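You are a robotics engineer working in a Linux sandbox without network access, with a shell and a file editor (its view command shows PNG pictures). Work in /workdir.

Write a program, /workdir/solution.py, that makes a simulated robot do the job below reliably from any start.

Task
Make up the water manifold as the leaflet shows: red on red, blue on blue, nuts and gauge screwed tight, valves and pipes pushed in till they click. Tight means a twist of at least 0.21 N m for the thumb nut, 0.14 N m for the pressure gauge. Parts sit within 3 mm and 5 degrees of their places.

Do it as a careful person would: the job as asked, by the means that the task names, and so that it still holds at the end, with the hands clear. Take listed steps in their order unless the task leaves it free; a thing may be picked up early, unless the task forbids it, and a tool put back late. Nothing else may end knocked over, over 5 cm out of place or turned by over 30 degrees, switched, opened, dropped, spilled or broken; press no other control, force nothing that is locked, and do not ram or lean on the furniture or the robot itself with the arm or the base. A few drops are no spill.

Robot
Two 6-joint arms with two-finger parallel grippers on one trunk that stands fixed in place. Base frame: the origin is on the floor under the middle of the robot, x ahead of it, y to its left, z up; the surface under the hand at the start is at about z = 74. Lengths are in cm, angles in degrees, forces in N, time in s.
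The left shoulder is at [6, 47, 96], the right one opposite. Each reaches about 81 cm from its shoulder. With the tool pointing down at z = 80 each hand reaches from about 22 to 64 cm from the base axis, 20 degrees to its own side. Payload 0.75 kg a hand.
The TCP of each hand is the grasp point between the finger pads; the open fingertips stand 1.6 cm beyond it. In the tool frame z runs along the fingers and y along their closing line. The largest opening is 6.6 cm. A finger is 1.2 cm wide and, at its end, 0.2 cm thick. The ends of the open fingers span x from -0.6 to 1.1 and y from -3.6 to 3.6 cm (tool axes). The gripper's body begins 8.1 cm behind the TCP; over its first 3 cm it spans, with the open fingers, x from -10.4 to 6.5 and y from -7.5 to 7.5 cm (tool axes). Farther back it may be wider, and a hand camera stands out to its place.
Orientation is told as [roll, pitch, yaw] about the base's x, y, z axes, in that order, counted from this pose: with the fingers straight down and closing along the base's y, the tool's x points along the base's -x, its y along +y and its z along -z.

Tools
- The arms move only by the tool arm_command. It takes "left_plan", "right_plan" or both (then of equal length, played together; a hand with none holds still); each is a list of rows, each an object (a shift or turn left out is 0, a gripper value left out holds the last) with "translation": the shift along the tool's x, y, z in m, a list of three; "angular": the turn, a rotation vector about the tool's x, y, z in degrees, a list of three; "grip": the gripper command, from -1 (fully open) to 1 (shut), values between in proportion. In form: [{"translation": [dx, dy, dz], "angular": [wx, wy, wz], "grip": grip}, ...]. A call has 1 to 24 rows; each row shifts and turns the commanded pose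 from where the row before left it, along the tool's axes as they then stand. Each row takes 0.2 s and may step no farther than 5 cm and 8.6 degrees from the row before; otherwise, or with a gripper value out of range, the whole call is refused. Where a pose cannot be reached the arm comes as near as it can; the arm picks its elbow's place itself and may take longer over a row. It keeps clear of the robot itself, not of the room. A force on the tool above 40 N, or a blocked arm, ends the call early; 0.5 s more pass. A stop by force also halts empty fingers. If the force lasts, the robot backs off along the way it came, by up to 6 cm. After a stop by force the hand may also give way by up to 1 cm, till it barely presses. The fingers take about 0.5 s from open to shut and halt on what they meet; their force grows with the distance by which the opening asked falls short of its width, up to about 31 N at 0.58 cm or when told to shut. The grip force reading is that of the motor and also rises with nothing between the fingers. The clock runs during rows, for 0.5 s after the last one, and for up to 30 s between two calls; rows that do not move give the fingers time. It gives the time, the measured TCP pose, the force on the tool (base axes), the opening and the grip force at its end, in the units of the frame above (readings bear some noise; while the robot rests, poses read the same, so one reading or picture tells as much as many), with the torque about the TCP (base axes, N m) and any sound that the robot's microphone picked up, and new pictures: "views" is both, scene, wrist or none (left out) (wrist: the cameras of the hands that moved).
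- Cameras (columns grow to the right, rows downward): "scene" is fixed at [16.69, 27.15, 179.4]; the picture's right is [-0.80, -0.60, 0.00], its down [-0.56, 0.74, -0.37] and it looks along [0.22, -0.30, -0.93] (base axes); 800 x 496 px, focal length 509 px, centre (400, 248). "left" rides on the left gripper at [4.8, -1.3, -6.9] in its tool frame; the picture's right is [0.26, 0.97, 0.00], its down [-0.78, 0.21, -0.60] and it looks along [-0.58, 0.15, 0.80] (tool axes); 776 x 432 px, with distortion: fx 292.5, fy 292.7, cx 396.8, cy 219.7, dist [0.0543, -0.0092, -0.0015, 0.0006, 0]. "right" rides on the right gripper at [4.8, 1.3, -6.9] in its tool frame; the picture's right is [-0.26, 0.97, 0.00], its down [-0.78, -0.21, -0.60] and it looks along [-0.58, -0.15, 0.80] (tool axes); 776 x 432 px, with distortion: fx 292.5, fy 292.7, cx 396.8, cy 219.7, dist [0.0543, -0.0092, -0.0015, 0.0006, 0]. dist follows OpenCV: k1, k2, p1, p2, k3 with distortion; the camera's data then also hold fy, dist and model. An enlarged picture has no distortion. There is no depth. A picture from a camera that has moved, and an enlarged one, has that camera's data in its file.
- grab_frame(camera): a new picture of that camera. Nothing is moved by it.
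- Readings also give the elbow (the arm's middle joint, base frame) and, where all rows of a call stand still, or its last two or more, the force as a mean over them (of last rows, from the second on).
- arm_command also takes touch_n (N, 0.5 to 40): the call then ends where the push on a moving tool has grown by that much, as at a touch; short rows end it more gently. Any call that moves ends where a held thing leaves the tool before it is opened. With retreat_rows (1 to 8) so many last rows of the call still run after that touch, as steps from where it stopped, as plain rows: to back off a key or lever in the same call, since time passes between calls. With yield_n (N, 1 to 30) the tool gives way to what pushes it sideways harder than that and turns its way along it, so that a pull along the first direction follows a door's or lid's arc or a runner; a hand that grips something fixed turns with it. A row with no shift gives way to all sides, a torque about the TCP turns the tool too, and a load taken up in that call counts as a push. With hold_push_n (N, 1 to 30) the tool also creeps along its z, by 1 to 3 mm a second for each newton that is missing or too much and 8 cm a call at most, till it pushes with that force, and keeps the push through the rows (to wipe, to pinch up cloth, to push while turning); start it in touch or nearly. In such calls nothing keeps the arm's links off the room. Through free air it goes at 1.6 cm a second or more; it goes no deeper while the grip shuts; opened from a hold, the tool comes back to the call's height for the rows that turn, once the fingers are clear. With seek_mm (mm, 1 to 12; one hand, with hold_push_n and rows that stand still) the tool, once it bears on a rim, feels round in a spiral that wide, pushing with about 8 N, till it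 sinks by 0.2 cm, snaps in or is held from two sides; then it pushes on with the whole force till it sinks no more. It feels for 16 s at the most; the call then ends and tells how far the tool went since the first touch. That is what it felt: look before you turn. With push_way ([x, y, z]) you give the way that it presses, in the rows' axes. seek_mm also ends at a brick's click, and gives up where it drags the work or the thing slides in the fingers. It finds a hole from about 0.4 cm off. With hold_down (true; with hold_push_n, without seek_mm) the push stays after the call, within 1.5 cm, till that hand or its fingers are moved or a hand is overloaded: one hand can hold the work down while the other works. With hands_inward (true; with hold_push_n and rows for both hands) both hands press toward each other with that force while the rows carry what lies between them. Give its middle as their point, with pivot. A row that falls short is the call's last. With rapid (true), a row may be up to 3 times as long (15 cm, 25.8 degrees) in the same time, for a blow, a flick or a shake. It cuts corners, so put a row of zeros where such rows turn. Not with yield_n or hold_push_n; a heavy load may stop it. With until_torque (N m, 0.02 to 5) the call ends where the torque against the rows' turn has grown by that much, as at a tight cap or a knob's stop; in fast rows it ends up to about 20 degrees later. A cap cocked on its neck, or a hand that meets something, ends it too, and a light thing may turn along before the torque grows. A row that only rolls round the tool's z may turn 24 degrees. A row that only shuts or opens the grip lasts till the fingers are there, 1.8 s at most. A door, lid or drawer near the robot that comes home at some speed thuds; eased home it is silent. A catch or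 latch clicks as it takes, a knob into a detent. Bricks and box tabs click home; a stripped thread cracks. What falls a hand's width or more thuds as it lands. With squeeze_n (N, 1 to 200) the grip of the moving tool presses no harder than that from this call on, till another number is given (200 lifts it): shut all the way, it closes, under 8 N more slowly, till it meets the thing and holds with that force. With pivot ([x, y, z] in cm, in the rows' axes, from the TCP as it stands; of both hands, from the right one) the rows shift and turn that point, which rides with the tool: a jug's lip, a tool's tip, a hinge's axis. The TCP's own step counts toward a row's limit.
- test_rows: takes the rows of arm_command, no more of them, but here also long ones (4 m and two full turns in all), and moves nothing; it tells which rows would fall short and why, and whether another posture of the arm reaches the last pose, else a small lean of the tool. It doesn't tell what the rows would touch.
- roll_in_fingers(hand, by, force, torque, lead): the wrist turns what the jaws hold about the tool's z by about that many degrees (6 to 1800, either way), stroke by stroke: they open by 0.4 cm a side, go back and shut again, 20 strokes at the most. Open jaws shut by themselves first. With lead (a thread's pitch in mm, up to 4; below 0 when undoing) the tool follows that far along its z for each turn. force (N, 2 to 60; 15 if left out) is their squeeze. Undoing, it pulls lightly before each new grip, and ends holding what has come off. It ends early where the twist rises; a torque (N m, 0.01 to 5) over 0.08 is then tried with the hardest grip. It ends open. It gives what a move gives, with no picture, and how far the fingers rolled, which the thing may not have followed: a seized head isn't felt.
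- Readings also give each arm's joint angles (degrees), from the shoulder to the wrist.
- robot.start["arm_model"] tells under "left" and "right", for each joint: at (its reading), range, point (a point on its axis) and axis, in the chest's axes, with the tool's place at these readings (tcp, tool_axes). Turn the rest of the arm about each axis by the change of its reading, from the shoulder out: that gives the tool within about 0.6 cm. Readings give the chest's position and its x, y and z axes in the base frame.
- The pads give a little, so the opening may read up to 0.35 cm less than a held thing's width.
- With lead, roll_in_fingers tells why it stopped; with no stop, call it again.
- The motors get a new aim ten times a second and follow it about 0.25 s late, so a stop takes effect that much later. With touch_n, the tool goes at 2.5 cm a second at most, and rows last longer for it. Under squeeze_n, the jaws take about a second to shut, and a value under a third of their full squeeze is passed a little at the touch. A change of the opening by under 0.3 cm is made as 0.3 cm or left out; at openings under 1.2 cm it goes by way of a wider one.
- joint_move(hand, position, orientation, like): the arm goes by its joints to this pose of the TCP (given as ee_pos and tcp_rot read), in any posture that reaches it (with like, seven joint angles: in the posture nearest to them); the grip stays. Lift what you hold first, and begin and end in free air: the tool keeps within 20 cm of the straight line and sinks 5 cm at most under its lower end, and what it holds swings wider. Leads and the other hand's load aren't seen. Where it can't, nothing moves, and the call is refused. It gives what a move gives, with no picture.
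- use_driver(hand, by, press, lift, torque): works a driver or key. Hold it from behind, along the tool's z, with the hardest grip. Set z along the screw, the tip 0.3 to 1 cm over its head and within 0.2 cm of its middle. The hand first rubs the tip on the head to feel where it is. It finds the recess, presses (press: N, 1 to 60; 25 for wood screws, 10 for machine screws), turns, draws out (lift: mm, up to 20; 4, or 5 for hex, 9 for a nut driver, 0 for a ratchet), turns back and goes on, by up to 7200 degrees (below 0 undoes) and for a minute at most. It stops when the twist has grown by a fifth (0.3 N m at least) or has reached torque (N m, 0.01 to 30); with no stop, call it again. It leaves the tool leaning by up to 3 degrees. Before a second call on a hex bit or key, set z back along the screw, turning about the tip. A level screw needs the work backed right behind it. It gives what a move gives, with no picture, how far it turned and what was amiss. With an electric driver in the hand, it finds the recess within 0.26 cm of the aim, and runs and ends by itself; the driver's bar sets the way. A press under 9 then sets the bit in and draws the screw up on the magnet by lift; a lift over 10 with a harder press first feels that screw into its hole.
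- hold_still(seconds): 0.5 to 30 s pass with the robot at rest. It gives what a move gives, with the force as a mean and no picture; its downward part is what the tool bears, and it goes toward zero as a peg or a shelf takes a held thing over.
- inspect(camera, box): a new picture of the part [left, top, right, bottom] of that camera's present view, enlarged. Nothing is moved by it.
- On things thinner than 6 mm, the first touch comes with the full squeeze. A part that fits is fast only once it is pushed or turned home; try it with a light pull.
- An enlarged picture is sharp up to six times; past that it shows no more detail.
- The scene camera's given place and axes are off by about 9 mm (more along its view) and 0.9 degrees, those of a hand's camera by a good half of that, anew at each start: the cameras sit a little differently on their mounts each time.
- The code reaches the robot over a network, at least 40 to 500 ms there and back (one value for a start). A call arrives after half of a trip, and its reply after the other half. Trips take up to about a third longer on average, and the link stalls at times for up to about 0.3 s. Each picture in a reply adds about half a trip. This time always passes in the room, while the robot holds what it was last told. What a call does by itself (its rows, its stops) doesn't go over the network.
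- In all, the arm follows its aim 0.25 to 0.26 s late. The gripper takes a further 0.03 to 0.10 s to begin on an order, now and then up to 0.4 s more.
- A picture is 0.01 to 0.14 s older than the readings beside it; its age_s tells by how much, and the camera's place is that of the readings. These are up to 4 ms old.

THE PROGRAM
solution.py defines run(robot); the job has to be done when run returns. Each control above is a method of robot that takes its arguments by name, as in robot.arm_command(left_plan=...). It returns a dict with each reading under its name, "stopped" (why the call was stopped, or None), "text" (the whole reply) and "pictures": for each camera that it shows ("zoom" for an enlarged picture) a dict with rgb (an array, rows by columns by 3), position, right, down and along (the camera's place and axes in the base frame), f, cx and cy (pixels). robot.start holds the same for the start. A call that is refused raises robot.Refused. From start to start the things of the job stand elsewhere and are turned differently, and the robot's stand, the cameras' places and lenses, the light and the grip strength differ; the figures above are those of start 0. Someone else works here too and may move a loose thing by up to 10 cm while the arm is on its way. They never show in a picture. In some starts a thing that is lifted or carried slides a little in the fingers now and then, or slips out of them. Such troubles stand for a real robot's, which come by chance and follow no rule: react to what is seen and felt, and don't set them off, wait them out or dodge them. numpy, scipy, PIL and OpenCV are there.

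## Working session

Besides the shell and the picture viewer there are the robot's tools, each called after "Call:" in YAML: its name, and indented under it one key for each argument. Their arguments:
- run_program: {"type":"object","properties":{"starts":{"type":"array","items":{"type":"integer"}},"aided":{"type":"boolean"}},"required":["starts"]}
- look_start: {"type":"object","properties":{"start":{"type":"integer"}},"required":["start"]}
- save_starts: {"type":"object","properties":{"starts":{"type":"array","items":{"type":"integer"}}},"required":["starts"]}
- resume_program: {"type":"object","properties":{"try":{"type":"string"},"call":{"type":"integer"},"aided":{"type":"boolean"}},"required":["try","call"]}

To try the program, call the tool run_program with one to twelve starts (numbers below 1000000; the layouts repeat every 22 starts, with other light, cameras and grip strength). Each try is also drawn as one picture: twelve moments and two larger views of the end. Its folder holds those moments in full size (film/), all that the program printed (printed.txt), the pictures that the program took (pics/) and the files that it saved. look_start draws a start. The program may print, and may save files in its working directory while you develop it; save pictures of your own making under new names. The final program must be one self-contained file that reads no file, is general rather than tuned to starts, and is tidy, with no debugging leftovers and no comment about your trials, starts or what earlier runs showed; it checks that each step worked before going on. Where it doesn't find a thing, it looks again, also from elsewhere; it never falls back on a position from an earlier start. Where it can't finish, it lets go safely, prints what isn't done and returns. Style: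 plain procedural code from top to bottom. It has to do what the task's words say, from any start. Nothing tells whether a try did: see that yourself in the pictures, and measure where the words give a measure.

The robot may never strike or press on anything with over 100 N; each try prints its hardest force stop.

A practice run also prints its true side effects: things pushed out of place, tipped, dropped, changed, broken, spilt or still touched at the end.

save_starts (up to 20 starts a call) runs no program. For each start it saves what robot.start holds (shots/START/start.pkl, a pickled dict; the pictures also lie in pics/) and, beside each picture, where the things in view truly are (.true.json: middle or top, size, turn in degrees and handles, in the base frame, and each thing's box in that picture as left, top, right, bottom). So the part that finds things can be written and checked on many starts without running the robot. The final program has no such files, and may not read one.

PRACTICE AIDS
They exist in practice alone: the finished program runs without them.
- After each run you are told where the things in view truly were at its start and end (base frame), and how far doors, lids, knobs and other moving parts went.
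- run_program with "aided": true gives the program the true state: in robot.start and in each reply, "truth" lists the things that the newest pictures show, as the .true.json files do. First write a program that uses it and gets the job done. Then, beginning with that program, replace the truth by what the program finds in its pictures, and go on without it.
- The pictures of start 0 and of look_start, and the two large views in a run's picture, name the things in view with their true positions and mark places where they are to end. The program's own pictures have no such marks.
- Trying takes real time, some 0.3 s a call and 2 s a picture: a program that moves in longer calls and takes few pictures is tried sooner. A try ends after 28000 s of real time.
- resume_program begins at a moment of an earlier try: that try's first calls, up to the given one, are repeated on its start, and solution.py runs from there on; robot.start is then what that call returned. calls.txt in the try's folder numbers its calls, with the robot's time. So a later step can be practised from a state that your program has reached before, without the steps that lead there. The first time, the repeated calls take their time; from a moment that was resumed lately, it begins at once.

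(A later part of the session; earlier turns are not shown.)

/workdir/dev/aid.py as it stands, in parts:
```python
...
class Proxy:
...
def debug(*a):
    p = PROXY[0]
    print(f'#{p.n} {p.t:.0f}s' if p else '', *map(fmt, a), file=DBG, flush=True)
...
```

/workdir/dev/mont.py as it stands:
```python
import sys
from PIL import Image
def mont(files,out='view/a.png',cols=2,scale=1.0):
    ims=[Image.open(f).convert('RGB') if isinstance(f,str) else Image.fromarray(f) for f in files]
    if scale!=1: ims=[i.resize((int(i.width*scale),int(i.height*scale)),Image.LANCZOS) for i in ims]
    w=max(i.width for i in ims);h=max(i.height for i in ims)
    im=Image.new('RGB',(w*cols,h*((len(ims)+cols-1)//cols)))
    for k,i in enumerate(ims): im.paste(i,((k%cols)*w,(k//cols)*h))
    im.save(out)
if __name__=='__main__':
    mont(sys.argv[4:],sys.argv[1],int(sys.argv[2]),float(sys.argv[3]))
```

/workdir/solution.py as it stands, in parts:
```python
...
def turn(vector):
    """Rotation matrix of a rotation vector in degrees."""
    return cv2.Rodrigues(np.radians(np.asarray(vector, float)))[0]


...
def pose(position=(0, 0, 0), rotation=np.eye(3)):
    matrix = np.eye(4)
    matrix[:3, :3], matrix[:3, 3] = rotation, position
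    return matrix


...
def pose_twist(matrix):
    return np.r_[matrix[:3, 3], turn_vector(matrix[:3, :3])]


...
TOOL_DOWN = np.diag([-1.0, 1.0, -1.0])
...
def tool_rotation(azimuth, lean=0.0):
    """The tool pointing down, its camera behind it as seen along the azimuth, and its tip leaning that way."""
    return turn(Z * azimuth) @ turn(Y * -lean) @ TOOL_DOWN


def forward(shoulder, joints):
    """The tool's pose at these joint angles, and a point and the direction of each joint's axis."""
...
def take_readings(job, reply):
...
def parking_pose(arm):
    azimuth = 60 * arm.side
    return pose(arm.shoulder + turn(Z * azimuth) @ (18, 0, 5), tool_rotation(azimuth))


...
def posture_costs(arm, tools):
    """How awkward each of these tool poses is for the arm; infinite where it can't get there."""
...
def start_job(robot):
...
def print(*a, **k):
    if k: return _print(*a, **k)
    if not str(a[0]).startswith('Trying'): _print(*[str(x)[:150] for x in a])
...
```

```bash
cd /workdir && cat src/j_*.py
```

```text
# ---------------------------------------------------------------- taking and putting parts

LOAD, STROKE, SAG_MARGIN = {'header': 1.0}, 145, 1.5
FINGERTIP, FIRM_SLACK = np.array([0.33, 0, 1.6]), np.array([0.08, 0.08, 0.2, 0.6, 0.6, 0])


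def look_at(job, arm, thing, slack=None, member=None):
    """Looks at a thing, and more widely if it isn't found well at once. Gives the view.

    The board under a seated part is looked for too, and so is a member of the thing's group.
    """
    outer = [(root_of(thing), slack_of(root_of(thing)))] * bool(thing.seat)
    focus = outer + [(thing, slack_of(thing) if slack is None else np.array(slack))]
    focus += [(member, 0.35 * slack_of(member))] if member else []
    for widening, enough in ((1, 0.62), (3, SEEN)):
        view = look(job, arm, [(other, widening * spread) for other, spread in focus])
        if view.shares[len(outer)] > enough:
            return view
    if thing.kind not in BASES and not (thing.seat and (thing.seat.fast or thing.seat.done)):
        lose(thing)
    raise Setback(f'the {name_of(thing)} is not where it was')


def hover_height(job, arm, tool, least, opening):
    """How far above a tool pose the hand and its load are safe even if they arrive a little off."""
    rises = np.arange(least, 16, 0.5)
    gaps = load_clearance(make_room(standing(job)), arm, np.array([shifted(tool, Z * (rise - 1.2)) for rise in rises]), opening)
    return rises[np.argmax(np.r_[gaps[:-1] > 1.3, True])]


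def approach(job, route):
    """Brings the open hand over a part and looks where that truly lies; tells whether the grasp is still clear."""
    arm, part, hold = route.arm, route.part, route.hold
    part.pose = part.pose @ route.spin
    for other in without(job.arms, [arm]):
        park(job, other)
    opening = opening_for(part.kind, hold)
    opening -= NARROWING * (arm_clearance(route.room, arm, (part.pose @ hold)[None], opening)[0] <= 0.1)
    rise = hover_height(job, arm, part.pose @ hold, 2.0, opening)
    travel(job, arm, raised(arm, part.pose @ hold, rise + SAG_MARGIN))
    set_opening(job, arm, opening)
    for _ in range(4):
        look_at(job, arm, part)
        above = raised(arm, part.pose @ hold, rise)
        far = miss_of(arm, above) > 0.6
        settle(job, arm, above, 0.15)
        if not far:
            break
    return np.isfinite(grasp_costs(room_without(job, part), arm, part, part.pose, hold[None])[0])


def grip(job, route):
    """Lowers the open fingers round a part, guided by the hand camera, and shuts them."""
    arm, part, hold = route.arm, route.part, route.hold
    if (tool_pose(arm) - part.pose @ hold)[2, 3] > RISE + 0.3:
        settle(job, arm, shifted(part.pose @ hold, Z * RISE), 0.2)
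    glide(job, arm, shifted(part.pose @ hold, Z * 0.3), step=0.8)
    look_at(job, arm, part)
    settle(job, arm, part.pose @ hold, 0.12)
    if miss_of(arm, part.pose @ hold) > 0.45:
        raise Setback(f'the fingers did not get round the {name_of(part)}')
    set_opening(job, arm, 0, squeeze_n=200)
    debug('gripped', arm.width, base_twist(part.pose @ hold, tool_pose(arm)))  #dbg
    if abs(arm.width + 0.05 - width_for(part.kind, hold)) > 0.4:
        raise Setback(f'the fingers missed the {name_of(part)}')
    arm.hold = inverse(tool_pose(arm)) @ part.pose
    arm.hold[1, 3] -= apply(arm.hold @ hold, PAD)[1]


def reach_for(job, parts, goals):
    """Plans how to bring one of the parts to one of the goals, and grips that part. Gives the route."""
    for _ in range(3):
        route = best_route(job, parts, goals)
        say('route', name_of(route.part), route.arm.name, route.cost, route.part.pose[:3, 3], 'lean', angle_between((route.part.pose @ route.spin @ route.hold)[:3, 2], -Z))  #dbg
        if approach(job, route):
            break
    grip(job, route)
    route.arm.held = route.part
    return route


def check_load(job, arm, view):
    still_held(arm)
    if see_held(job, arm, view) < SEEN and see_held(job, arm, view, 4.0) < SEEN:
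        raise Setback(f'the {name_of(arm.held)} is not seen in the hand')


def lift(job, arm):
    """Lifts the gripped part out of its place and looks how it sits in the hand."""
    part = arm.held
    above = shifted(tool_pose(arm), Z * (part.depth + 1.8))
    arm.origin = make_place(part.base, inverse(part.base.pose) @ part.pose, part.depth)
    lift_off(part)
    arm.lag_covariance = arm.lag_covariance + lag_doubt(LOAD.get(part.kind, 0.3))
    glide(job, arm, above, step=0.8)
    settle(job, arm, above, 0.4)
    check_load(job, arm, look(job, arm))


def tool_over(arm, place, spin, rise):
    return shifted(pose_of(place) @ spin, Z * rise) @ inverse(arm.hold)


def height_over(arm, place):
    return (arm.held.pose[:3, 3] - pose_of(place)[:3, 3])[2]


def look_at_place(job, arm, place):
    view = look_at(job, arm, root_of(place.base), member=place.base.base and place.base) if place.depth else look(job, arm)
    check_load(job, arm, view)


def aim(job, arm, place, spin, rise, tolerance):
    """Brings the held part to this height over its place by looking and correcting."""
    for _ in range(4):
        look_at_place(job, arm, place)
        goal = tool_over(arm, place, spin, rise)
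        miss = miss_of(arm, goal)
        debug('aim', miss)  #dbg
        settle(job, arm, goal, tolerance)
        if miss < 3 * tolerance:
            break


def lower(job, arm, place, spin, rise):
    """Lowers the held part gently; gives how much too high it stays."""
    glide(job, arm, tool_over(arm, place, spin, rise), step=0.4, free=False)
    debug('lower to', rise, 'at', height_over(arm, place), base_twist(tool_over(arm, place, spin, rise), tool_pose(arm)), joint_lag(arm) - arm.bias)  #dbg
    return height_over(arm, place) - rise


def wiggle(job, arm, place, spin, rise):
    """Presses the held part lightly on its place and feels round in a small spiral; gives how much too high it stays."""
    goal = tool_over(arm, place, spin, rise)
    offsets = [turn(Z * 60 * row) @ X * radius for row, radius in enumerate(np.linspace(0.15, 0.4, 18))] + [0 * X]
    follow(job, arm, [joints_to_read(arm, shifted(goal, offset)) for offset in offsets], free=False)
    debug('wiggle to', rise, 'at', height_over(arm, place), base_twist(goal, tool_pose(arm)), joint_lag(arm) - arm.bias)  #dbg
    return height_over(arm, place) - rise


def viewing_pose(arm, point):
    """A tool pose from which the hand camera looks down on a point."""
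    way = (point - arm.shoulder) * (1, 1, 0)
    spot = arm.shoulder + unit(way) * np.clip(norm(way) - 14, 25, 50)
    return pose(spot, tool_rotation(azimuth_of(way)))


def get_bearings(job, arm):
    """Learns the errors of an arm's readings from its own fingertips and from views of its tray and the board."""
    for width in (3.0, OPEN):
        set_opening(job, arm, width)
        calibrate_camera(job, arm)
    for thing in (min(of_kind(job, 'tray'), key=lambda tray: norm(centre_of(tray) - arm.shoulder)), of_kind(job, 'board')[0]):
        travel(job, arm, viewing_pose(arm, centre_of(thing)))
        if look(job, arm).share < SEEN:
            raise Setback(f'the {arm.name} hand camera does not see the {name_of(thing)}')
    park(job, arm)
    arm.has_bearings = True


def enter(job, arm, place, spin):
    """Starts the held part in its place, and tries again where it lands on the rim."""
    goal = tool_over(arm, place, spin, 0)
    travel(job, arm, raised(arm, goal, hover_height(job, arm, goal, place.depth + 1.5, arm.width) + SAG_MARGIN))
    aim(job, arm, place, spin, place.depth + 1.5, 0.2)
    for _ in range(6):
        aim(job, arm, place, spin, place.depth + 0.4, 0.1)
        if place.depth == 0 or any(move(job, arm, place, spin, place.depth - 0.8) < 0.45 for move in (lower, wiggle)):
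            return
        glide(job, arm, tool_over(arm, place, spin, place.depth + 0.6), step=0.5)
    raise Setback(f'the {name_of(arm.held)} did not go in')


def let_go(job, arm, place):
    part = arm.held
    set_opening(job, arm, opening_for(part.kind, inverse(arm.hold)))
    come_to_rest(part, place)
    arm.held = None
    arm.lag_covariance = arm.lag_covariance + lag_doubt(LOAD.get(part.kind, 0.3))


def press(job, arm, goal, force):
    """Commands the joints beyond a tool pose by as much as gives this downward force there."""
    joints = joints_to_read(arm, goal)
    beyond = -force * np.degrees(jacobian(arm.shoulder, joints)[2]) / 100 / STIFFNESS
    aim_now = arm.joints + joint_lag(arm) - arm.bias
    return follow(job, arm, np.linspace(aim_now, joints + beyond, 4)[1:], free=False)


def push_home(job, arm, goal):
    """Pushes down at a tool pose, harder and harder till there is a click."""
    for force in (3, 9, 15, 21, 27, 32):
        reply = press(job, arm, goal, force)
        debug('press', force, base_twist(goal, tool_pose(arm)), joint_lag(arm) - arm.bias, reply[arm.name + '_force'], arm.width)  #dbg
        clicked = 'snap' in job.heard or 'click' in job.heard
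        if clicked or reply['short']:
            break
    press(job, arm, tool_pose(arm), 0)
    return clicked


def push_on_top(job, arm, part):
    """Pushes a part home with the shut fingertips on its top, where the pads have slid along it."""
    def tips_over(rise):
        return pose(part.pose[:3, 3] + Z * (part.shape.high[2] + rise), rotation) @ pose(-FINGERTIP)

    rotation = tool_pose(arm)[:3, :3]
    glide(job, arm, shifted(tool_pose(arm), Z * (tips_over(2.0) - tool_pose(arm))[2, 3]), step=0.8)
    set_opening(job, arm, 0)
    for rise in (2.0, 0.8):
        settle(job, arm, tips_over(rise), 0.12)
        look_at(job, arm, part, FIRM_SLACK)
    settle(job, arm, tips_over(0.6), 0.1)
    glide(job, arm, tips_over(-1.0 * (part.kind == 'valve')), step=0.4, free=False)
    return push_home(job, arm, shifted(tips_over(0), Z * (tool_pose(arm) - tips_over(0))[2, 3]))


def swivel(job, arm, place):
    """Turns the held valve in its socket till its handle points as the leaflet shows."""
    for _ in range(4):
        look_at_place(job, arm, place)
        error = yaw_of(inverse(pose_of(place)) @ arm.held.pose)
        debug('swivel', error, height_over(arm, place))  #dbg
        if abs(error) < 1.3:
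            return
        glide(job, arm, about(pose_of(place), (0, 0, 0, 0, 0, -error)) @ tool_pose(arm), free=False)


def roll(job, arm, angle, step, grip=None, **options):
    """Sets the grip, if one is given, and rolls the tool about its own axis."""
    count = int(abs(angle) / step) + 1
    rows = [{'grip': grip}] * (grip is not None) + [{'angular': [0, 0, float(angle / count)]}] * count
    reply = job.robot.arm_command(**{arm.name + '_plan': rows}, **options)
    take_readings(job, reply)
    arm.command = arm.command @ flat_pose(0, 0, 0, angle)
    if reply['stopped']:
        forget_command(arm)
    return reply


def centre_on(job, arm, part, place, height):
    """Looks how far a part is screwed in and sets the open hand upright on its axis; gives what is left to go."""
    look_at(job, arm, part, (0.04, 0.04, 0.25, 0.3, 0.3, 0))
    left = (part.pose - pose_of(place))[2, 3]
    azimuth = yaw_of(tool_pose(arm) @ pose(rotation=TOOL_DOWN))
    settle(job, arm, pose(part.pose[:3, 3] + Z * (height - 0.3 * left), tool_rotation(azimuth)), 0.12)
    debug('centred, left', left)  #dbg
    return left


def screw_down(job, arm, place):
    """Turns the held part down its thread with a light grip, stroke by stroke, then tight with a firm one."""
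    part, height = arm.held, (tool_pose(arm) - arm.held.pose)[2, 3]
    open_grip, wanted = grip_for(sum(GRIP[part.kind][:2])), 1.4 * TIGHT[part.kind] + 0.07
    let_go(job, arm, place)
    part.pose = shifted(pose_of(place), Z * (part.pose - pose_of(place))[2, 3])
    for stroke in range(16):
        roll(job, arm, -STROKE - arm.joints[5], 23.9, open_grip)
        if stroke % 3 == 0 and centre_on(job, arm, part, place, height) < -0.2:
            break
        reply = roll(job, arm, STROKE - arm.joints[5], 23.9, 1, until_torque=0.12, squeeze_n=7)
        debug('stroke', stroke, (tool_pose(arm) - pose_of(place))[2, 3] - height, arm.width, reply[arm.name + '_ft_torque'])  #dbg
        part.pose = shifted(part.pose, Z * -0.08)
        if reply['stopped']:
            break
    roll(job, arm, -STROKE / 2 - arm.joints[5], 23.9, open_grip)
    centre_on(job, arm, part, place, height)
    set_opening(job, arm, 0, squeeze_n=200)
    twist = 0.0
    for _ in range(40):
        roll(job, arm, np.clip((wanted - twist) / STIFFNESS[5] + 0.7, 1.2, 2.5), 3)
        twist = np.mean([job.robot.hold_still(seconds=0.5)[arm.name + '_ft_torque'][2] for _ in range(2)])
        debug('twist', twist, arm.joints[5], joint_lag(arm)[5], arm.width)  #dbg
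        if twist > wanted:
            break
    roll(job, arm, -joint_lag(arm)[5], 3)
    send(job, arm, [arm.command], open_grip)
    return twist > TIGHT[part.kind] + 0.08


def make_fast(job, arm, place, spin):
    """Screws or pushes the held part home in its seat, and lets go."""
    part, seat = arm.held, place.seat
    if part.kind in TIGHT:
        seat.fast = screw_down(job, arm, place)
        return
    seat.fast = seat.fast or push_home(job, arm, tool_over(arm, place, spin, 0))
    if part.kind == 'valve':
        swivel(job, arm, place)
    let_go(job, arm, place)
    seat.fast = seat.fast or push_on_top(job, arm, part)


def finish(job, arm, place, spin):
    """Brings home a held part that has entered its place, lets go and looks how it sits."""
    part, seat = arm.held, place.seat
    only_started = seat and part.kind in TIGHT and not can_screw(inverse(arm.hold))
    fastened = seat and part.kind in (*TIGHT, *SUNK) and not only_started
    come_to_rest(part, place)
    if fastened:
        make_fast(job, arm, place, spin)
    else:
        lower(job, arm, place, spin, height_over(arm, place) - 0.4 if only_started else -0.5)
        let_go(job, arm, place)
    glide(job, arm, shifted(tool_pose(arm), Z * 3), step=0.8)
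    if not seat or only_started:
        part.pose = shifted(pose_of(place) @ spin, Z * (part.pose - pose_of(place))[2, 3] * bool(seat))
        look_at(job, arm, part)
        say('rested', name_of(part), pose_twist(inverse(pose_of(place) @ spin) @ part.pose))  #dbg
        return
    part.pose = pose_of(place) @ spin
    look_at(job, arm, part, np.r_[FIRM_SLACK[:5], slack_of(part)[5]])
    error = np.abs(pose_twist(inverse(pose_of(place) @ spin) @ part.pose))
    say('put', name_of(part), seat.fast, pose_twist(inverse(pose_of(place) @ spin) @ part.pose))  #dbg
    if (fastened and not seat.fast) or error[:3].max() > 0.4 or error[3:].max() > 3.5:
        raise Setback(f'the {name_of(part)} is not home')
    part.pose[2, 3], seat.done = pose_of(place)[2, 3], True


def put(job, arm, place, spin):
    job.heard = ''
    enter(job, arm, place, spin)
    save_state(job)  #dbg
    finish(job, arm, place, spin)


def carry(job, parts, goals):
    """Brings one of the parts to one of the goals, by way of rests where one grasp won't do."""
    for _ in range(5):
        route = reach_for(job, parts, goals)
        lift(job, route.arm)
        choice = best_place(route.arm, route)
        if not choice:
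            raise Setback(f'the {name_of(route.part)} sits badly in the hand')
        put(job, route.arm, *choice)
        if any(choice[0] is goal for goal in goals):
            return
        parts = [route.part]
    raise Setback(f'the {name_of(parts[0])} did not get to its place')


def fill(job, seat):
    """Fills a seat, or finishes the part that is already in it."""
    place = place_of(job, seat)
    if seat.part and seat.kind in (*TIGHT, *SUNK):
        arm = reach_for(job, [seat.part], [place]).arm
        job.heard, spins = '', grasps_of(seat.kind, seat.colour).spins
        finish(job, arm, place, min(spins, key=lambda spin: gap(pose_of(place) @ spin, seat.part.pose)[1]))
        return
    if not (seat.part or parts_for(job, seat)):
        raise Setback(f'no {name_of(seat)} is found')
    carry(job, [seat.part] if seat.part else (job.doubt < 4 and part_for(job, seat)) or parts_for(job, seat), [place])
```

```bash
cd /workdir && cat src/k_*.py
```

```text
# ---------------------------------------------------------------- finding things

ZOOM = 3
TELLING = np.where(np.isin(sorted(LOOKS), (RED, BLUE)), 2.0, 1.0)
# The ways in which each kind can rest: how far it is tipped over, and how far it is rolled about its own z.
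RESTS = {'valve': [(0, 0), (180, 0), *[(90, roll) for roll in (25, 74, 135, 225, 286, 335)]],
         'pipe': [(0, 0), (180, 0), (90, 0)], 'nut': [(0, 0), (180, 0), (90, 0)],
         'gauge': [(0, 0), (180, 0), (50, 0), (90, 0)], 'bar': [(0, 0), (90, 90)], 'header': [(0, 0), (90, 0), (-90, 0)]}


def grid_over(x, y, z):
    return np.stack(np.meshgrid(x, y, z, indexing='ij'), -1).reshape(-1, 3)


def balanced(view, fingers=()):
    """The view with its colours corrected so that the table's wood has its usual colour."""
    pixels = project(view, grid_over(np.arange(32, 68), np.arange(-55, 60), TABLE))
    wood = np.median(look_up(view.rgb, pixels[None, in_view(view, pixels)])[0], 0)
    view.features, view.fingers = colour_features(view.rgb * (LOOKS[WOOD][0] / wood).astype(np.float32)), list(fingers)
    return view


def scene_view(robot):
    """A sharp view from the scene camera, put together from enlarged pictures with their exposures matched."""
    plain = robot.grab_frame(camera='scene')['pictures']['scene']
    size = np.array(plain['rgb'].shape[1::-1])
    whole = dict(plain, dist=None, rgb=cv2.resize(plain['rgb'], size * ZOOM), **{key: ZOOM * plain[key] for key in ('f', 'cx', 'cy')})
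    for tile in product(range(ZOOM), repeat=2):
        (left, top), (right, bottom) = (np.multiply(tile, size // ZOOM - 1) + [(0, 0), size // ZOOM + 3]).tolist()
        part = robot.inspect(camera='scene', box=[left, top, right, bottom])['pictures']['zoom']
        gain = np.median(plain['rgb'][top:bottom, left:right] / (cv2.resize(part['rgb'], (right - left, bottom - top)) + 0.5), (0, 1))
        scale = whole['f'] / part['f']
        shift = [whole[key] - 0.5 - scale * (part[key] - 0.5) for key in ('cx', 'cy')]
        cv2.warpAffine(np.clip(part['rgb'] * gain, 0, 255).astype(np.uint8), np.c_[scale * np.eye(2), shift], size * ZOOM,
                       whole['rgb'], borderMode=cv2.BORDER_TRANSPARENT)
    return balanced(make_view(whole))


def patch_of(view, others, middle, half, cell):
    """A level square of the view, cell by cell: how much better each material fits there than the things known."""
    offsets = np.arange(-round(half / cell), round(half / cell) + 1) * cell
    points, eye = middle + grid_over(offsets, offsets, 0), view.pose[:3, 3]
    pixels, rays = project(view, points), unit(points - eye)
    distance, expected, _ = cast(others, eye, rays)
    features = look_up(view.features, pixels.reshape(len(offsets), -1, 2)).reshape(-1, 1, 3)
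    density = np.exp(-0.5 * (((features - COLOUR) / SPREAD) ** 2).sum(-1)) / SPREAD.prod(1)
    likeness = density / (density + 0.08 * density.max(1, keepdims=True) + 0.3)
    explained = likeness[np.arange(len(rays)), expected]
    shown = in_view(view, pixels) & (expected != PAPER) & (expected != HAND)
    gains = (likeness - np.maximum(explained, 0.4)[:, None]) / 0.6 * shown[:, None] * TELLING
    return Record(eye=eye, rays=rays, side=len(offsets), gains=gains.astype(np.float32), distance=distance,
                  expected=expected, shown=shown)


def extent_of(view, group):
    """The middle of some things, half the side of the level square that they cover in the view, and a fitting cell size."""
    corners, eye = np.concatenate([box_corners(thing) for thing in group]), view.pose[:3, 3]
    middle = corners.mean(0)
    cast_down = eye + (corners - eye) * (middle - eye)[2] / np.minimum((corners - eye)[:, 2:], -1)
    half = norm(cast_down - middle, axis=1).max()
    return middle, half, np.clip(half / 24, 0.2, 1.2)


def evidence(view, group, others):
    """How much of the view is better explained with these things than without, and how much of it they cover (cm2)."""
    middle, half, cell = extent_of(view, group)
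    patch = patch_of(view, others, middle, half, cell)
    distance, material, _ = cast(group, patch.eye, patch.rays)
    seen = np.flatnonzero((distance < patch.distance + 0.05) & (material != patch.expected) & patch.shown)
    return patch.gains[seen, material[seen]].sum() * cell ** 2, len(seen) * cell ** 2


def moved_copies(group, at):
    """Copies of things, moved together so that the first has this pose."""
    return [make_thing(thing.kind, thing.colour, at @ inverse(group[0].pose) @ thing.pose) for thing in group]


def rest_poses(thing, spot):
    """The poses in which a thing can lie or stand at a spot, in all directions."""
    skin, poses = skin_of(thing.kind, thing.colour), []
    for tip, roll in RESTS.get(thing.kind, [(0, 0)]):
        same_all_round = tip % 180 == 0 and thing.kind in ('pipe', 'nut', 'gauge')
        yaws = range(0, 360, 360 if same_all_round else 15 if thing.kind in TIGHT or thing.kind in SUNK else 6)
        for yaw in range(-30, 31, 5) if thing.kind == 'leaflet' else yaws:
            rotation = turn(Z * yaw) @ turn(X * tip) @ turn(Z * roll)
            points = skin @ rotation.T
            poses.append(pose(spot - np.r_[points.mean(0)[:2], points[:, 2].min()], rotation))
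    return poses


def sweep(view, group, others, spot, reach):
    """Tries a group of things in every rest pose at every place near a spot; gives the best scores with their poses."""
    rests = [moved_copies(group, at) for at in rest_poses(group[0], spot)]
    middle = extent_of(view, rests[0])[0]
    half = max(extent[1] + norm(extent[0] - middle) for extent in (extent_of(view, rest) for rest in rests))
    cell = np.clip(half / 24, 0.25, 1.2)
    margin = round(reach / cell)
    patch = patch_of(view, others, middle, half + (margin + 2) * cell, cell)
    side, found = patch.side - 2 * margin, []
    floor = np.where(patch.expected == WOOD, -0.5, -0.1)[:, None]
    gains = np.ascontiguousarray(np.maximum(patch.gains, floor).T.reshape(-1, patch.side, patch.side), np.float32)
    rays = patch.rays.reshape(patch.side, -1, 3)[margin:-margin, margin:-margin].reshape(-1, 3)
    for rest in rests:
        distance, material, _ = (values.reshape(side, side) for values in cast(rest, patch.eye, rays))
        inside = np.isfinite(distance).astype(np.float32)
        masks = {index: (material == index).astype(np.float32) for index in set(material.flat) - {WOOD, ANY}}
        ring = cv2.dilate(inside, np.ones((7, 7))) - cv2.dilate(inside, np.ones((3, 3)))
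        alike = sum(np.maximum(gains[index], 0) * mask.sum() for index, mask in masks.items())
        scores = sum(cv2.matchTemplate(gains[index], mask, cv2.TM_CCORR) for index, mask in masks.items())
        scores -= cv2.matchTemplate(alike, ring / ring.sum(), cv2.TM_CCORR)
        for _ in range(2):
            x, y = np.unravel_index(scores.argmax(), scores.shape)
            found.append((scores[x, y] * cell ** 2, shifted(rest[0].pose, np.array([x - margin, y - margin, 0]) * cell)))
            scores[max(x - 10, 0):x + 11, max(y - 10, 0):y + 11] = -np.inf
    return found


def best_apart(found, most):
    """The best scored poses, no two of them alike."""
    chosen = []
    for score, at in sorted(found, key=lambda pair: -pair[0]):
        if score > 0.5 and len(chosen) < most and all(max(np.divide(gap(at, other), (2.5, 40))) > 1 for other in chosen):
            chosen.append(at)
    return chosen


def rest_on(room, thing, eye, tilts=(0,)):
    """Slides a thing along the line of sight till it lies on what is under it, at the tilt that brings it lowest."""
    skin, options = skin_of(thing.kind, thing.colour), []
    middle, rises = apply(thing.pose, skin.mean(0)), np.arange(-14, 14, 0.05)
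    sight, across = (eye - middle) / (eye - middle)[2], np.cross(Z, thing.pose[:3, :3] @ GRIP.get(thing.kind, [Z])[-1])
    for tilt in tilts:
        at = about(pose(middle), np.r_[0, 0, 0, across * tilt]) @ thing.pose
        points = apply(at, skin[::len(skin) // 150 + 1]) + rises[:, None, None] * sight
        rise = rises[(points[..., 2] >= top_at(room, points)).all(1).argmax()]
        options.append((rise + 0.02 * abs(tilt), shifted(at, rise * sight)))
    return min(options, key=lambda option: option[0])[1]


def try_pose(view, room, group, others, at, hole=None):
    """Fits a group of things to the view, starting from a pose in a hole or on the open ground, and scores the result."""
    copies, eye, kind = moved_copies(group, at), view.pose[:3, 3], group[0].kind
    tilt = 8 * (abs(at[2, 2]) < 0.95)
    for scale in (1, 0.4):
        rolls_down = kind == 'valve' and abs(copies[0].pose[2, 2]) < 0.15 and -0.65 < copies[0].pose[2, 1] < 0.65
        if rolls_down:
            copies = moved_copies(group, rolled_down(copies[0].pose))
        if not hole and kind not in BASES:
            copies = moved_copies(group, rest_on(room, copies[0], eye, range(-36, 37, 4) if tilt and scale == 1 else (0,)))
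        spread = np.diag([0.15 if hole else 0.6] * 2 + [0.3 * bool(hole and hole.seat), tilt, tilt, 15 if kind in SUNK else 2.5])
        if tilt and not rolls_down:
            spread[3:, 2] = 2 * tilt * copies[0].pose[:3, :3] @ GRIP[kind][2]
        result = fit(view, copies, [freedom(copies, pose(centre_of(copies[0])), scale * spread)], others, [0])
        copies = moved_copies(group, result.poses[0])
    return Record(thing=group[0], copies=copies, hole=hole, share=result.share)


def holes_for(job, part):
    """The tray holes and the seats into which a lost part may have slid."""
    seats = [seat for seat in open_seats(job) if (seat.kind, seat.colour, seat.part) == (part.kind, part.colour, None)]
    return [place for place in [place_of(job, seat) for seat in seats] + free_holes(job, part) if not is_lost(place.base)]


def place_under(job, part):
    """The hole or seat in which a part stands, or else the open ground."""
    for place in holes_for(job, part):
        offset = (part.pose - pose_of(place))[:3, 3]
        if part.pose[2, 2] > 0.95 and norm(offset[:2]) < 0.7 and offset[2] < place.depth + 0.3:
            return place
    return make_place(base_under(job, centre_of(part)), None)


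def trials_for(job, view, room, thing, spots, reach):
    """The likeliest poses of a lost thing in a view."""
    group, known = group_of(job, thing), standing(job) + view.fingers
    holes = holes_for(job, thing)
    scores = [evidence(view, moved_copies(group, pose_of(hole)), known)[0] for hole in holes]
    trials = [try_pose(view, room, group, known, pose_of(hole), hole) for hole, score in zip(holes, scores)
              if score > max(0.5, 0.8 * max(scores))]
    count = sum(other.lost and other.shape is thing.shape for other in job.things)
    for coarse in best_apart([pair for spot in spots for pair in sweep(view, group, known, spot, reach)], 2 * count + 1):
        middle = centre_of(moved_copies(group, coarse)[0])
        for at in best_apart(sweep(view, group, known, np.r_[middle[:2], TABLE], 0.25 * reach), 2):
            trials.append(try_pose(view, room, group, known, at))
    return trials


def convincing(job, view, trial):
    """Whether a trial explains enough of the view, better than the same part in the other colour, and lies on the table."""
    found = trial.copies[0]
    if centre_of(found)[0] < front_line(job) - 6:
        return False
    if found.kind in BASES:
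        return trial.gain > 30
    twins = [make_thing(found.kind, colour, found.pose) for colour in SIDE if found.colour not in (None, colour)]
    rivals = [evidence(view, [twin], standing(job) + view.fingers)[0] for twin in twins]
    return trial.share > SEEN and trial.gain > max([(0.1 if trial.share > 0.6 else 0.2) * trial.area, 1.5] + rivals)


def find(job, view, spots, reach, kinds=RESTS):
    """Looks for the lost things of these kinds within reach of the spots, and keeps the best matches first."""
    room = make_room(standing(job))
    room.tops = cv2.erode(room.tops, np.ones((5, 5)))
    lost = {name_of(thing): thing for thing in job.things if thing.lost and thing.kind in kinds}
    trials = [trial for thing in lost.values() for trial in trials_for(job, view, room, thing, spots, reach)]
    while trials:
        for trial in trials:
            trial.gain, trial.area = evidence(view, trial.copies, standing(job) + view.fingers)
        best = max(trials, key=lambda trial: trial.gain * (trial.share + 0.3 + 0.2 * bool(trial.hole)))
        thing = next(thing for thing in job.things if thing.lost and thing.shape is best.thing.shape)
        debug('trial', name_of(thing), convincing(job, view, best), best.hole and best.hole.base.kind, best.gain, best.area, best.share, best.copies[0].pose[:3, 3], best.copies[0].pose[2, :3])  #dbg
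        if convincing(job, view, best):
            move_group(job, thing, best.copies[0].pose @ inverse(thing.pose))
            thing.lost = False
            if thing.kind not in BASES:
                come_to_rest(thing, place_under(job, thing))
        trials = [trial for trial in without(trials, [best]) if trial.gain > 1.5
                  and any(thing.lost and thing.shape is trial.thing.shape for thing in job.things)]


def front_line(job):
    """The x of the trays' front ends, behind which the table is sure to be."""
    return min([box_corners(tray)[:, 0].min() for tray in of_kind(job, 'tray') if not tray.lost], default=0)


def check_places(job, view):
    """Fits the scene camera and all things to the view together; things that are not in their places are lost."""
    things = standing(job)
    loose = [thing for thing in top_down(job) if not thing.seat]
    freedoms = [freedom(group_of(job, thing), pose(centre_of(thing)), slack_of(thing) * (1, 1, 0, 1, 1, 1) * (4 if thing.kind in BASES else 0.5))
                for thing in loose]
    result = fit(view, things, [freedom(things, view.pose, (0.5, 0.5, 0.9, 0.6, 0.6, 0.6))] + freedoms, most=4000)
    job.camera = view.pose = inverse(result.moves[0]) @ view.pose
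    poses = inverse(result.moves[0]) @ result.poses
    for thing in loose:
        if result.shares[index_of(things, thing)] > SEEN or thing.kind in BASES:
            move_group(job, thing, poses[index_of(things, thing)] @ inverse(thing.pose))
    for thing in top_down(job):
        clamped = thing.seat and (thing.seat.fast or (thing.seat.done and any(seat.fast for seat in job.seats)))
        if thing.kind != 'tray' and not is_lost(thing) and not clamped:
            group = group_of(job, thing)
            gain, area = evidence(view, group, without(standing(job), group))
            debug('check', name_of(thing), gain, area, result.shares[index_of(things, thing)])  #dbg
            if area > 2 and gain < (-0.3 if result.shares[index_of(things, thing)] > 0.3 else 0.3) * area:
                lose(thing)


def survey(job):
    """Finds everything with the scene camera, while the arms are parked."""
    view = scene_view(job.robot)
    view.pose = view.pose if job.camera is None else job.camera
    find(job, view, grid_over(48, (-36, 0, 36), TABLE), 20, ('board', 'tray'))
    if any(tray.lost for tray in of_kind(job, 'tray')):
        raise Setback('the trays are not seen')
    between = np.mean([centre_of(tray) for tray in of_kind(job, 'tray')], 0)
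    find(job, view, grid_over(between[0] + 30, between[1], TABLE), 14, ('leaflet',))
    check_places(job, view)
    find(job, view, grid_over(48, (-36, 0, 36), TABLE), 20, ('board',))
    for _ in range(2):
        find(job, view, grid_over((36, 66), np.arange(-60, 61, 30), TABLE), 16)


def search_with_hands(job, kind):
    """Looks for lost parts of a kind with the hand cameras, from several places, till one is found."""
    lost = [thing for thing in of_kind(job, kind) if thing.lost]
    for arm in job.arms[::job.random.choice((-1, 1))]:
        for spot in job.random.permutation(grid_over(front_line(job) + np.array([6, 28]), arm.side * np.array([0, 22, 44]), TABLE)):
            if all(thing.lost for thing in lost):
                travel(job, arm, viewing_pose(arm, spot))
                view = balanced(look(job, arm), fingers_of(arm, tool_pose(arm)))
                find(job, view, spot + grid_over((-9, 0, 9), (-9, 0, 9), 0), 5.5, (kind,))
        park(job, arm)


def make_things():
    """The things of the job, all still to be found. The parts are looked for in their trays first."""
    table, board, leaflet = (make_thing(kind, None, pose(Z * TABLE)) for kind in ('table', 'board', 'leaflet'))
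    things = [table, board, leaflet]
    for colour in SIDE:
        tray = make_thing('tray', colour, table.pose)
        things.append(tray)
        for kind, slot, hole in tray_slots(colour):
            things.append(make_thing(kind, colour if kind in ('header', 'valve', 'pipe') else None, tray.pose @ slot))
            come_to_rest(things[-1], make_place(tray, slot, SUNK[kind] if hole else 0.0))
    for thing in things:
        thing.lost = thing.kind in BASES
    return things
```

```bash
cd /workdir && cat src/l_*.py src/m_*.py && cat dev/aid.py dev/wrap.py dev/build.sh dev/ed.py
```

```text
# ---------------------------------------------------------------- sliding the board into reach

FRICTION_RADIUS = 14.0


def gap_between_trays(job):
    """The y of the middle of the gap between the trays, and half its width."""
    walls = [apply(tray.pose, (0, SIDE[tray.colour] * 20.2, 0))[1] for tray in of_kind(job, 'tray')]
    return np.mean(walls), np.ptp(walls) / 2


def seat_costs(job, seat, board_poses):
    """How awkward it is to fill a seat, for each of these poses of the board."""
    grasps, part = grasps_of(seat.kind, seat.colour), make_thing(seat.kind, seat.colour)
    clear = own_clearance(part, np.eye(4), grasps.tools) > 0.04
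    holds, places = grasps.tools[clear], [make_place(Record(pose=at), seat.at, seat=seat) for at in board_poses]
    placing = np.array([[place_costs(None, arm, part, place, holds).min(0) for arm in job.arms] for place in places])
    picks = [[grasp_costs(None, arm, other, other.pose, grasps.spins[:, None] @ holds).min(0) for arm in job.arms]
             for other in parts_for(job, seat)]
    fetching = np.min(picks + [np.full(placing.shape[1:], REGRASP_COST * (1.5 if seat.kind in ('valve', 'pipe') else 4))], 0)
    costs = (placing + fetching + grasps.costs[clear]).min((1, 2))
    return np.minimum(costs + (placing[..., can_screw(holds)].min((1, 2)) if seat.kind in TIGHT else 0), 200)


def best_board_pose(job, board):
    """Where the board should lie, crosswise between the trays, for the arms to reach all its seats well."""
    middle, half = gap_between_trays(job)
    spots = grid_over(front_line(job) + np.array([8.5, 11]), middle + max(half - 17.7, 0) * np.linspace(-1, 1, 5), TABLE)
    poses = [board.pose] + [flat_pose(*spot, yaw) for spot in spots for yaw in (-90, 90)]
    costs = sum(seat_costs(job, seat, poses) for seat in job.seats)
    debug('board costs', costs[0], costs[1:].reshape(2, 5, 2).transpose(2, 0, 1).reshape(2, -1).round(0))  #dbg
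    return poses[np.argmin(costs + [0, *(10 + gap(board.pose, at)[1] / 6 for at in poses[1:])])]


def board_path(job, board, goal):
    """Poses that bring the board to a goal, clear of the trays: forward, round and into place."""
    middle, half = gap_between_trays(job)
    start, end = (np.r_[at[:2, 3], yaw_of(at)] for at in (board.pose, goal))
    end[2] = start[2] + wrap(end[2] - start[2])
    turning = [np.r_[front_line(job) + 13, start[1:]], np.r_[front_line(job) + 13, end[1:]]]
    stations = [start, *turning * bool(abs(end[2] - start[2]) > 25), end]
    x, y, yaw = np.concatenate([np.linspace(a, b, int(np.abs((b - a) / (1.5, 1.5, 4)).max()) + 2)[1:]
                                for a, b in zip(stations, stations[1:])]).T
    spare = np.maximum(half - 16.5 * np.abs(np.sin(np.radians(yaw))) - 10 * np.abs(np.cos(np.radians(yaw))) - 1.2, 0)
    return np.array([flat_pose(*row) for row in zip(x, np.clip(y, middle - spare, middle + spare), [TABLE] * len(x), yaw)])


def in_the_way(job, board, goal):
    """The loose parts that the board would run into."""
    path = board_path(job, board, goal)
    return [thing for thing in standing(job) if thing.kind in RESTS and root_of(thing).kind != 'tray'
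            and (np.abs(spread_out(inverse(path), box_corners(thing)))[..., :2] < board.shape.high[:2] + 2.5).all(-1).any()]


def twist_needed(path, points):
    """The share of the board's friction that a hand at each of these points of it must overcome by twisting."""
    x, y, _, _, _, spin = np.array([pose_twist(inverse(a) @ b) for a, b in zip(path, path[1:])]).T[..., None]
    spin = np.radians(spin) * FRICTION_RADIUS
    return np.abs(spin - (points[:, 0] * y - points[:, 1] * x) / FRICTION_RADIUS) / (norm([x, y, spin], axis=0) + 1e-6)


def board_grasp(job, board, path):
    """The arm and the hold on a pocket that bring the board farthest along its path."""
    room, grasps = room_without(job, board), grasps_of('board', None)
    costs = np.array([[grasp_costs(room, arm, board, at, grasps.tools) for arm in job.arms] for at in [board.pose, *path]])
    reached = np.logical_and.accumulate(np.isfinite(costs))
    totals = np.where(reached, costs, 40).mean(0) + grasps.costs + np.where(reached[:2].all(0), 0, np.inf)
    totals += 12 * twist_needed([board.pose, *path[:6]], grasps.tools[:, :3, 3]).mean(0) + job.doubt * job.random.random(totals.shape)
    if not np.isfinite(totals.min()):
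        raise Setback('no hold on the board was found')
    arm, grasp = np.unravel_index(totals.argmin(), totals.shape)
    say('board grasp', job.arms[arm].name, grasps.tools[grasp][:3, 3], totals.min(), reached[:, arm, grasp].sum(), len(path))  #dbg
    return Record(part=board, arm=job.arms[arm], hold=grasps.tools[grasp], spin=np.eye(4), room=room)


def flattened(at):
    return flat_pose(*at[:2, 3], 0, yaw_of(at))


def lies_at(board, goal):
    distance, angle = gap(board.pose, goal)
    return distance < 0.8 and angle < 3


def drag_board(job, route, goal):
    """Slides the gripped board along its path, a stretch and a look at a time, as far as the arm reaches."""
    arm, board = route.arm, route.part
    for _ in range(14):
        slip = flattened(inverse(board.pose) @ tool_pose(arm) @ inverse(route.hold))
        hold, path = slip @ route.hold, board_path(job, board, goal)[:7]
        path = path[np.logical_and.accumulate([np.isfinite(grasp_costs(route.room, arm, board, at, route.hold[None])[0]) for at in path])]
        debug('drag', board.pose[:2, 3], yaw_of(board.pose), 'slip', base_twist(route.hold, hold), len(path), arm.width)  #dbg
        if lies_at(board, goal) or not len(path) or max(np.divide(gap(hold, route.hold), (0.9, 12))) > 1:
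            return
        trailing = base_twist(arm.read, arm.command) - jacobian(arm.shoulder, arm.joints) @ arm.bias
        ahead = np.r_[0.7 * np.clip(trailing[:2], -3, 3), 0] * (len(path) < 4)
        reply = follow(job, arm, [joints_to_read(arm, shifted(at @ hold, ahead)) for at in path], free=False)
        debug('  dragged', base_twist(path[-1] @ hold, tool_pose(arm)), joint_lag(arm) - arm.bias, reply[arm.name + '_force'])  #dbg
        board.pose = shifted(flattened(tool_pose(arm) @ inverse(hold)), Z * TABLE)
        look_at(job, arm, board, (0.4, 0.4, 0, 0, 0, 2.5))
        if reply['short']:
            return


def place_board(job):
    """Slides the empty board to where the arms reach it well, after stowing the loose parts that are in its way."""
    board = of_kind(job, 'board')[0]
    for _ in range(24):
        goal = best_board_pose(job, board)
        say('board', board.pose[:2, 3], yaw_of(board.pose), 'to', goal[:2, 3], yaw_of(goal))  #dbg
        lying = [part for part in standing(job) if part.kind in SUNK and is_lying(part)]
        blocking = [] if lies_at(board, goal) else in_the_way(job, board, goal)
        if stow(job, without(lying, blocking) + blocking):
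            continue
        if blocking:
            raise Setback(f'the {name_of(blocking[0])} is in the way of the board')
        if lies_at(board, goal):
            break
        route = board_grasp(job, board, board_path(job, board, goal))
        approach(job, route)
        grip(job, route)
        drag_board(job, route, goal)
        open_and_rise(job, route.arm)
        look_at(job, route.arm, board)
    job.board_placed = True


def stow(job, parts):
    """Moves the part that is easiest to move into a hole of a tray, or on top of one; tells whether one could be moved."""
    options = []
    for part in parts:
        places = free_holes(job, part) or [place for place in flat_rests(job, room_without(job, part), part) if place.base.kind == 'tray']
        for place in places:
            place.cost += 6 * (part.colour not in (None, place.base.colour))
        options.append((plan_route(job, part, places, True).cost, part, places))
    cost, part, places = min(options, key=lambda option: option[0], default=(np.inf, None, None))
    if np.isfinite(cost):
        carry(job, [part], places)
    return np.isfinite(cost)


# ---------------------------------------------------------------- the job

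MOST_SETBACKS_IN_A_ROW, MOST_SETBACKS = 9, 40


def open_and_rise(job, arm):
    """Takes the load off the hand, opens it a little and lifts it clear."""
    follow(job, arm, [arm.joints], free=False)
    set_opening(job, arm, min(arm.width + 1.4, OPEN) if arm.width > 1 else 0)
    glide(job, arm, raised(arm, tool_pose(arm), 4), step=0.8)


def put_aside(job, arm):
    """Puts the held part in a free hole, down on clear ground, or else back where it was taken."""
    part = arm.held
    glide(job, arm, raised(arm, tool_pose(arm), 3), step=0.8)
    set_opening(job, arm, 0, squeeze_n=200)
    still_held(arm)
    room = make_room(standing(job))
    places = free_holes(job, part) * (job.doubt < 4) + flat_rests(job, room, part)
    choice = best_place(arm, Record(room=room, hold=inverse(arm.hold), places=places, left=[place.cost for place in places]))
    place, spin = choice or (arm.origin, np.eye(4))
    if place.depth and job.doubt < 6:
        put(job, arm, place, spin)
        return
    travel(job, arm, raised(arm, tool_over(arm, place, spin, place.depth), 1 + SAG_MARGIN))
    settle(job, arm, tool_over(arm, place, spin, place.depth + 0.8), 0.15)
    lower(job, arm, place, spin, -0.5)
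    let_go(job, arm, place)


def clear_hands(job):
    """Empties both hands safely and parks them out of the scene camera's way."""
    for arm in job.arms:
        if arm.held and arm.held.base is None and job.doubt < 10:
            put_aside(job, arm)
        if gap(tool_pose(arm), parking_pose(arm))[0] > 6:
            arm.held = None
            open_and_rise(job, arm)
            park(job, arm)


def start_job(robot):
    job = Record(robot=robot, arms=[make_arm(robot.start, name) for name in ('left', 'right')], things=make_things(),
                 seats=make_seats(), random=np.random.default_rng(0), doubt=0, camera=None, heard='', board_placed=False)
    for arm in job.arms:
        arm.command = parking_pose(arm)
        angles = Rotation.from_matrix(arm.command[:3, :3] @ TOOL_DOWN).as_euler('xyz', True)
        take_readings(job, robot.joint_move(hand=arm.name, position=arm.command[:3, 3].tolist(), orientation=angles.tolist()))
    return job


def next_seat(job):
    """The seat to work on: one that is begun, else the one farthest from the arms, or another if that goes badly."""
    def nearness(seat):
        return not seat.part, -min(norm(pose_of(place_of(job, seat))[:3, 3] - arm.shoulder) for arm in job.arms)

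    seats = sorted(open_seats(job), key=nearness)
    return seats[job.doubt // 6 % len(seats)]


def work(job):
    """Looks at the whole table, then goes on with the leaflet's steps till all are done or one goes wrong."""
    clear_hands(job)
    survey(job)
    say('survey; lost', [name_of(thing) for thing in job.things if thing.lost])  #dbg
    if of_kind(job, 'board')[0].lost:
        raise Setback('the board is not seen')
    for arm in job.arms:
        if not arm.has_bearings:
            get_bearings(job, arm)
    for kind in {seat.kind for seat in open_seats(job)} if job.board_placed else RESTS:
        if any(thing.lost for thing in of_kind(job, kind)):
            search_with_hands(job, kind)
    if not job.board_placed:
        save_state(job)  #dbg
        place_board(job)
    while open_seats(job):
        save_state(job)  #dbg
        seat = next_seat(job)
        fill(job, seat)
        job.doubt *= not seat.done


def run(robot):
    job = start_job(robot)
    for _ in range(MOST_SETBACKS):
        try:
            finished = not open_seats(job)
            work(job)
            if finished and not open_seats(job):
                break
        except (Setback, robot.Refused) as setback:
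            say('SETBACK', setback)  #dbg
            print(f'Trying again: {setback}')
            job.doubt += 2
            if job.doubt >= 2 * MOST_SETBACKS_IN_A_ROW:
                break
    try:
        job.doubt = 6
        clear_hands(job)
    except (Setback, robot.Refused) as setback:
        print(f'The hands could not be cleared: {setback}')
    missing = [name_of(seat) for seat in job.seats if not seat.done]
    print('Not done: ' + ', '.join(missing) if missing else 'The manifold is made up.')

import pickle, time
np.set_printoptions(precision=2, suppress=True, linewidth=200)
LOG = []
class Proxy:
    def __init__(s, robot): PROXY[0] = s; s.r = robot; s.start = robot.start; s.Refused = robot.Refused; s.n = 0; s.t = 0
    def __getattr__(s, name):
        def call(**k):
            r = getattr(s.r, name)(**k); s.n += 1; s.t = r.get('time_s', s.t)
            LOG.append((name, k, {a: b for a, b in r.items() if a != 'pictures'}))
            if r.get('stopped') or r.get('heard'): say(name, 'stopped:', r.get('stopped'), 'heard:', r.get('heard'))
            return r
        return call
KIND = {'manifold backboard': 'board', 'hot header': 'header', 'cold header': 'header', 'clamp bar': 'bar', 'shutoff valve': 'valve', 'branch pipe': 'pipe', 'thumb nut': 'nut'}
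def world_from_truth(truth):
    g = lambda n: [t for t in truth if t['name'] == n][0]
    things = [make_thing('table', None, pose((0, 0, 74)))]
    b = g('manifold backboard'); things.append(make_thing('board', None, flat_pose(*b['centre'][:2], 74, b['yaw'])))
    for n, c in (('hot header', RED), ('cold header', BLUE)):
        h = g(n); tray = make_thing('tray', c, flat_pose(*h['centre'][:2], 74, h['yaw']) @ pose((-.65, 0, 0))); things.append(tray)
        for kind, slot, hole in tray_slots(c):
            t = make_thing(kind, c if kind in ('header', 'valve', 'pipe') else None, tray.pose @ slot); t.base = tray; things.append(t)
    return things
def overlay(view, group, others=(), scale=1):
    im = cv2.resize(view.rgb, None, fx=scale, fy=scale, interpolation=cv2.INTER_CUBIC) if scale != 1 else view.rgb.copy()
    e = visible_edges(view, group, others, most=4000)
    if len(e.points):
        o, s = edge_offsets(view, e, 2)
        ok = ((np.abs(o) < 1.3) & (s > 0)).any(1)
        for u, k in zip(e.pixels, ok):
            c = ((u + .5) * scale - .5)
            cv2.circle(im, (int(c[0] * 16), int(c[1] * 16)), 10 if scale < 2 else 16, (0, 255, 0) if k else (255, 0, 255), -1, cv2.LINE_AA, 4)
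    return im
def zoom_at(job, arm, point, half=40):
    cam = camera_pose(arm, arm.errors); p = job.robot.start['pictures'][arm.name]
    u = cv2.projectPoints(apply(inverse(cam), point)[None].astype(float), np.zeros(3), np.zeros(3), np.array([[p['f'], 0, p['cx']], [0, p['fy'], p['cy']], [0, 0, 1]]), np.array(p['dist']))[0].ravel()
    b = [int(np.clip(u[0] - half * 1.8, 0, 776 - half * 3.6)), int(np.clip(u[1] - half, 0, 432 - half * 2))]
    v = make_view(job.robot.inspect(camera=arm.name, box=b + [b[0] + int(half * 3.6), b[1] + 2 * half])['pictures']['zoom'])
    v.pose = cam @ inverse(arm.read @ arm.mount) @ v.pose
    return v

import sys
DBG = open('debug.txt', 'w') if 'OFFLINE' not in globals() else sys.stdout
PROXY = [None]
def fmt(a):
    if isinstance(a, float): return '%.2f' % a
    return str(a)
def debug(*a):
    p = PROXY[0]
    print(f'#{p.n} {p.t:.0f}s' if p else '', *map(fmt, a), file=DBG, flush=True)
def say(*a):
    p = PROXY[0]
    debug('==', *a)
    if a[0] == 'SETBACK': SETBACKS.append(f'#{p.n} {str(a[1])[:60]}' if p else '')
SETBACKS = []
SHAPES = {id(shape_of(k, c)): (k, c) for k in SOLIDS for c in ((RED, BLUE) if k in ('header', 'valve', 'pipe', 'tray') else (-1, 1) if 'finger' in k else (None,))}
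def snap(view, group, others=(), more=None):
    if PROXY[0]:
        raw = view.rgb
        with open('cases.pkl', 'ab') as f: pickle.dump((PROXY[0].n, more, view.pose, [(getattr(t, 'kind', None) or SHAPES[id(t.shape)][0], getattr(t, 'colour', None) or SHAPES[id(t.shape)][1], t.pose) for t in group], [(t.kind, t.colour, t.pose) for t in others], LOG[-1][2].get('truth')), f)
        if more: view.rgb = getattr(view, 'drawn', raw)
        view.drawn = overlay(view, group, others); view.rgb = raw
        cv2.imwrite(f'v{PROXY[0].n:04d}.jpg', view.drawn[..., ::-1], [1, 85])
def save_state(job):
    r, job.robot = job.robot, None
    pickle.dump(job, open(f'state_{r.n}.pkl', 'wb')); job.robot = r
def load_state(robot, path):
    job = pickle.load(open('/workdir/runs/' + path, 'rb')); job.robot = robot; job.heard = ''
    robot.n = int(path.split('_')[-1][:-4])
    for t in job.things: t.shape = shape_of(t.kind, t.colour); t.pose = pose(t.pose[:3, 3], Rotation.from_matrix(t.pose[:3, :3]).as_matrix())
    for a in job.arms:
        if not hasattr(a, 'lag_covariance'): a.lag_covariance = lag_doubt(.5); a.play = PLAY.copy()
    return job


_run, _print = run, print
def print(*a, **k):
    if k: return _print(*a, **k)
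    if not str(a[0]).startswith('Trying'): _print(*[str(x)[:150] for x in a])
def run(robot):
    p = Proxy(robot)
    try:
        _run(p)
    finally:
        pickle.dump(LOG, open('log.pkl', 'wb'))
        _print('cpu %.0f' % time.process_time(), len(SETBACKS), 'setbacks:', '; '.join(SETBACKS[:5]))
#!/bin/bash
# usage: build.sh [extra dev files...]
cd /workdir; cat src/*.py "$@" > solution.py; python3 -c "import ast;ast.parse(open('/workdir/solution.py').read())" && wc -l solution.py
def edit(p,*pairs):
    s=open(p).read()
    for a,b in zip(pairs[::2],pairs[1::2]):
        assert s.count(a)==1, (s.count(a),a)
        s=s.replace(a,b)
    open(p,'w').write(s)
def redo(p,start,end,new):
    s=open(p).read(); i=s.index(start); j=s.index(end,i+1) if end else len(s)
    open(p,'w').write(s[:i]+new+s[j:])
```

```bash
cd /workdir && cat > dev/x_body.py <<'EOF'

def run(robot):
    robot = Proxy(robot)
    job = start_job(robot)
    rnd = np.random.default_rng(1)
    out = []
    for arm in job.arms:
        home = pose((33, arm.side * 25, 92), tool_rotation(-arm.side * 35))
        ang = Rotation.from_matrix(home[:3, :3] @ TOOL_DOWN).as_euler('xyz', True)
        take_readings(job, robot.joint_move(hand=arm.name, position=home[:3, 3].tolist(), orientation=ang.tolist()))
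        n = 0
        while n < 300:
            p = np.array([rnd.uniform(20, 45), arm.side * rnd.uniform(-15, 50), rnd.uniform(75, 92)])
            R = turn(Z * rnd.uniform(0, 360)) @ tool_rotation(0, rnd.uniform(0, 90)) @ turn(Z * rnd.uniform(0, 360))
            t = pose(p, R)
            c, j = posture_costs(arm, t[None])
            w = p - 20 * R[:, 2]
            if not np.isfinite(c[0]) or w[0] > 24: continue
            js = np.linspace(arm.joints, j[0], 25)[1:]
            rows, before = [], home
            for q in js:
                now = forward(arm.shoulder, q)[0]
                st = pose_twist(inverse(before) @ now); before = now
                rows.append({'translation': (st[:3] / 100).tolist(), 'angular': st[3:].tolist()})
            try:
                r = robot.test_rows(**{arm.name + '_plan': rows})
            except robot.Refused as e:
                debug('refused', e); continue
            out.append((arm.name, js, r['text'])); n += 1
            if n < 6: print(r['text'][:600])
        park_ = parking_pose(arm)
        ang = Rotation.from_matrix(park_[:3, :3] @ TOOL_DOWN).as_euler('xyz', True)
        take_readings(job, robot.joint_move(hand=arm.name, position=park_[:3, 3].tolist(), orientation=ang.tolist()))
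    pickle.dump(out, open('body.pkl', 'wb'))
EOF
cp solution.py /tmp/solution_022.py; dev/build.sh dev/aid.py dev/x_body.py; python3 dev/mont.py view/a.png 2 0.8 runs/022_start23/v0571.jpg runs/022_start23/v0572.jpg runs/022_start23/v0576.jpg runs/022_start23/v0577.jpg; ls runs/022_start23/v057*
```

```text
2377 solution.py
runs/022_start23/v0571.jpg
runs/022_start23/v0572.jpg
runs/022_start23/v0576.jpg
runs/022_start23/v0577.jpg
```

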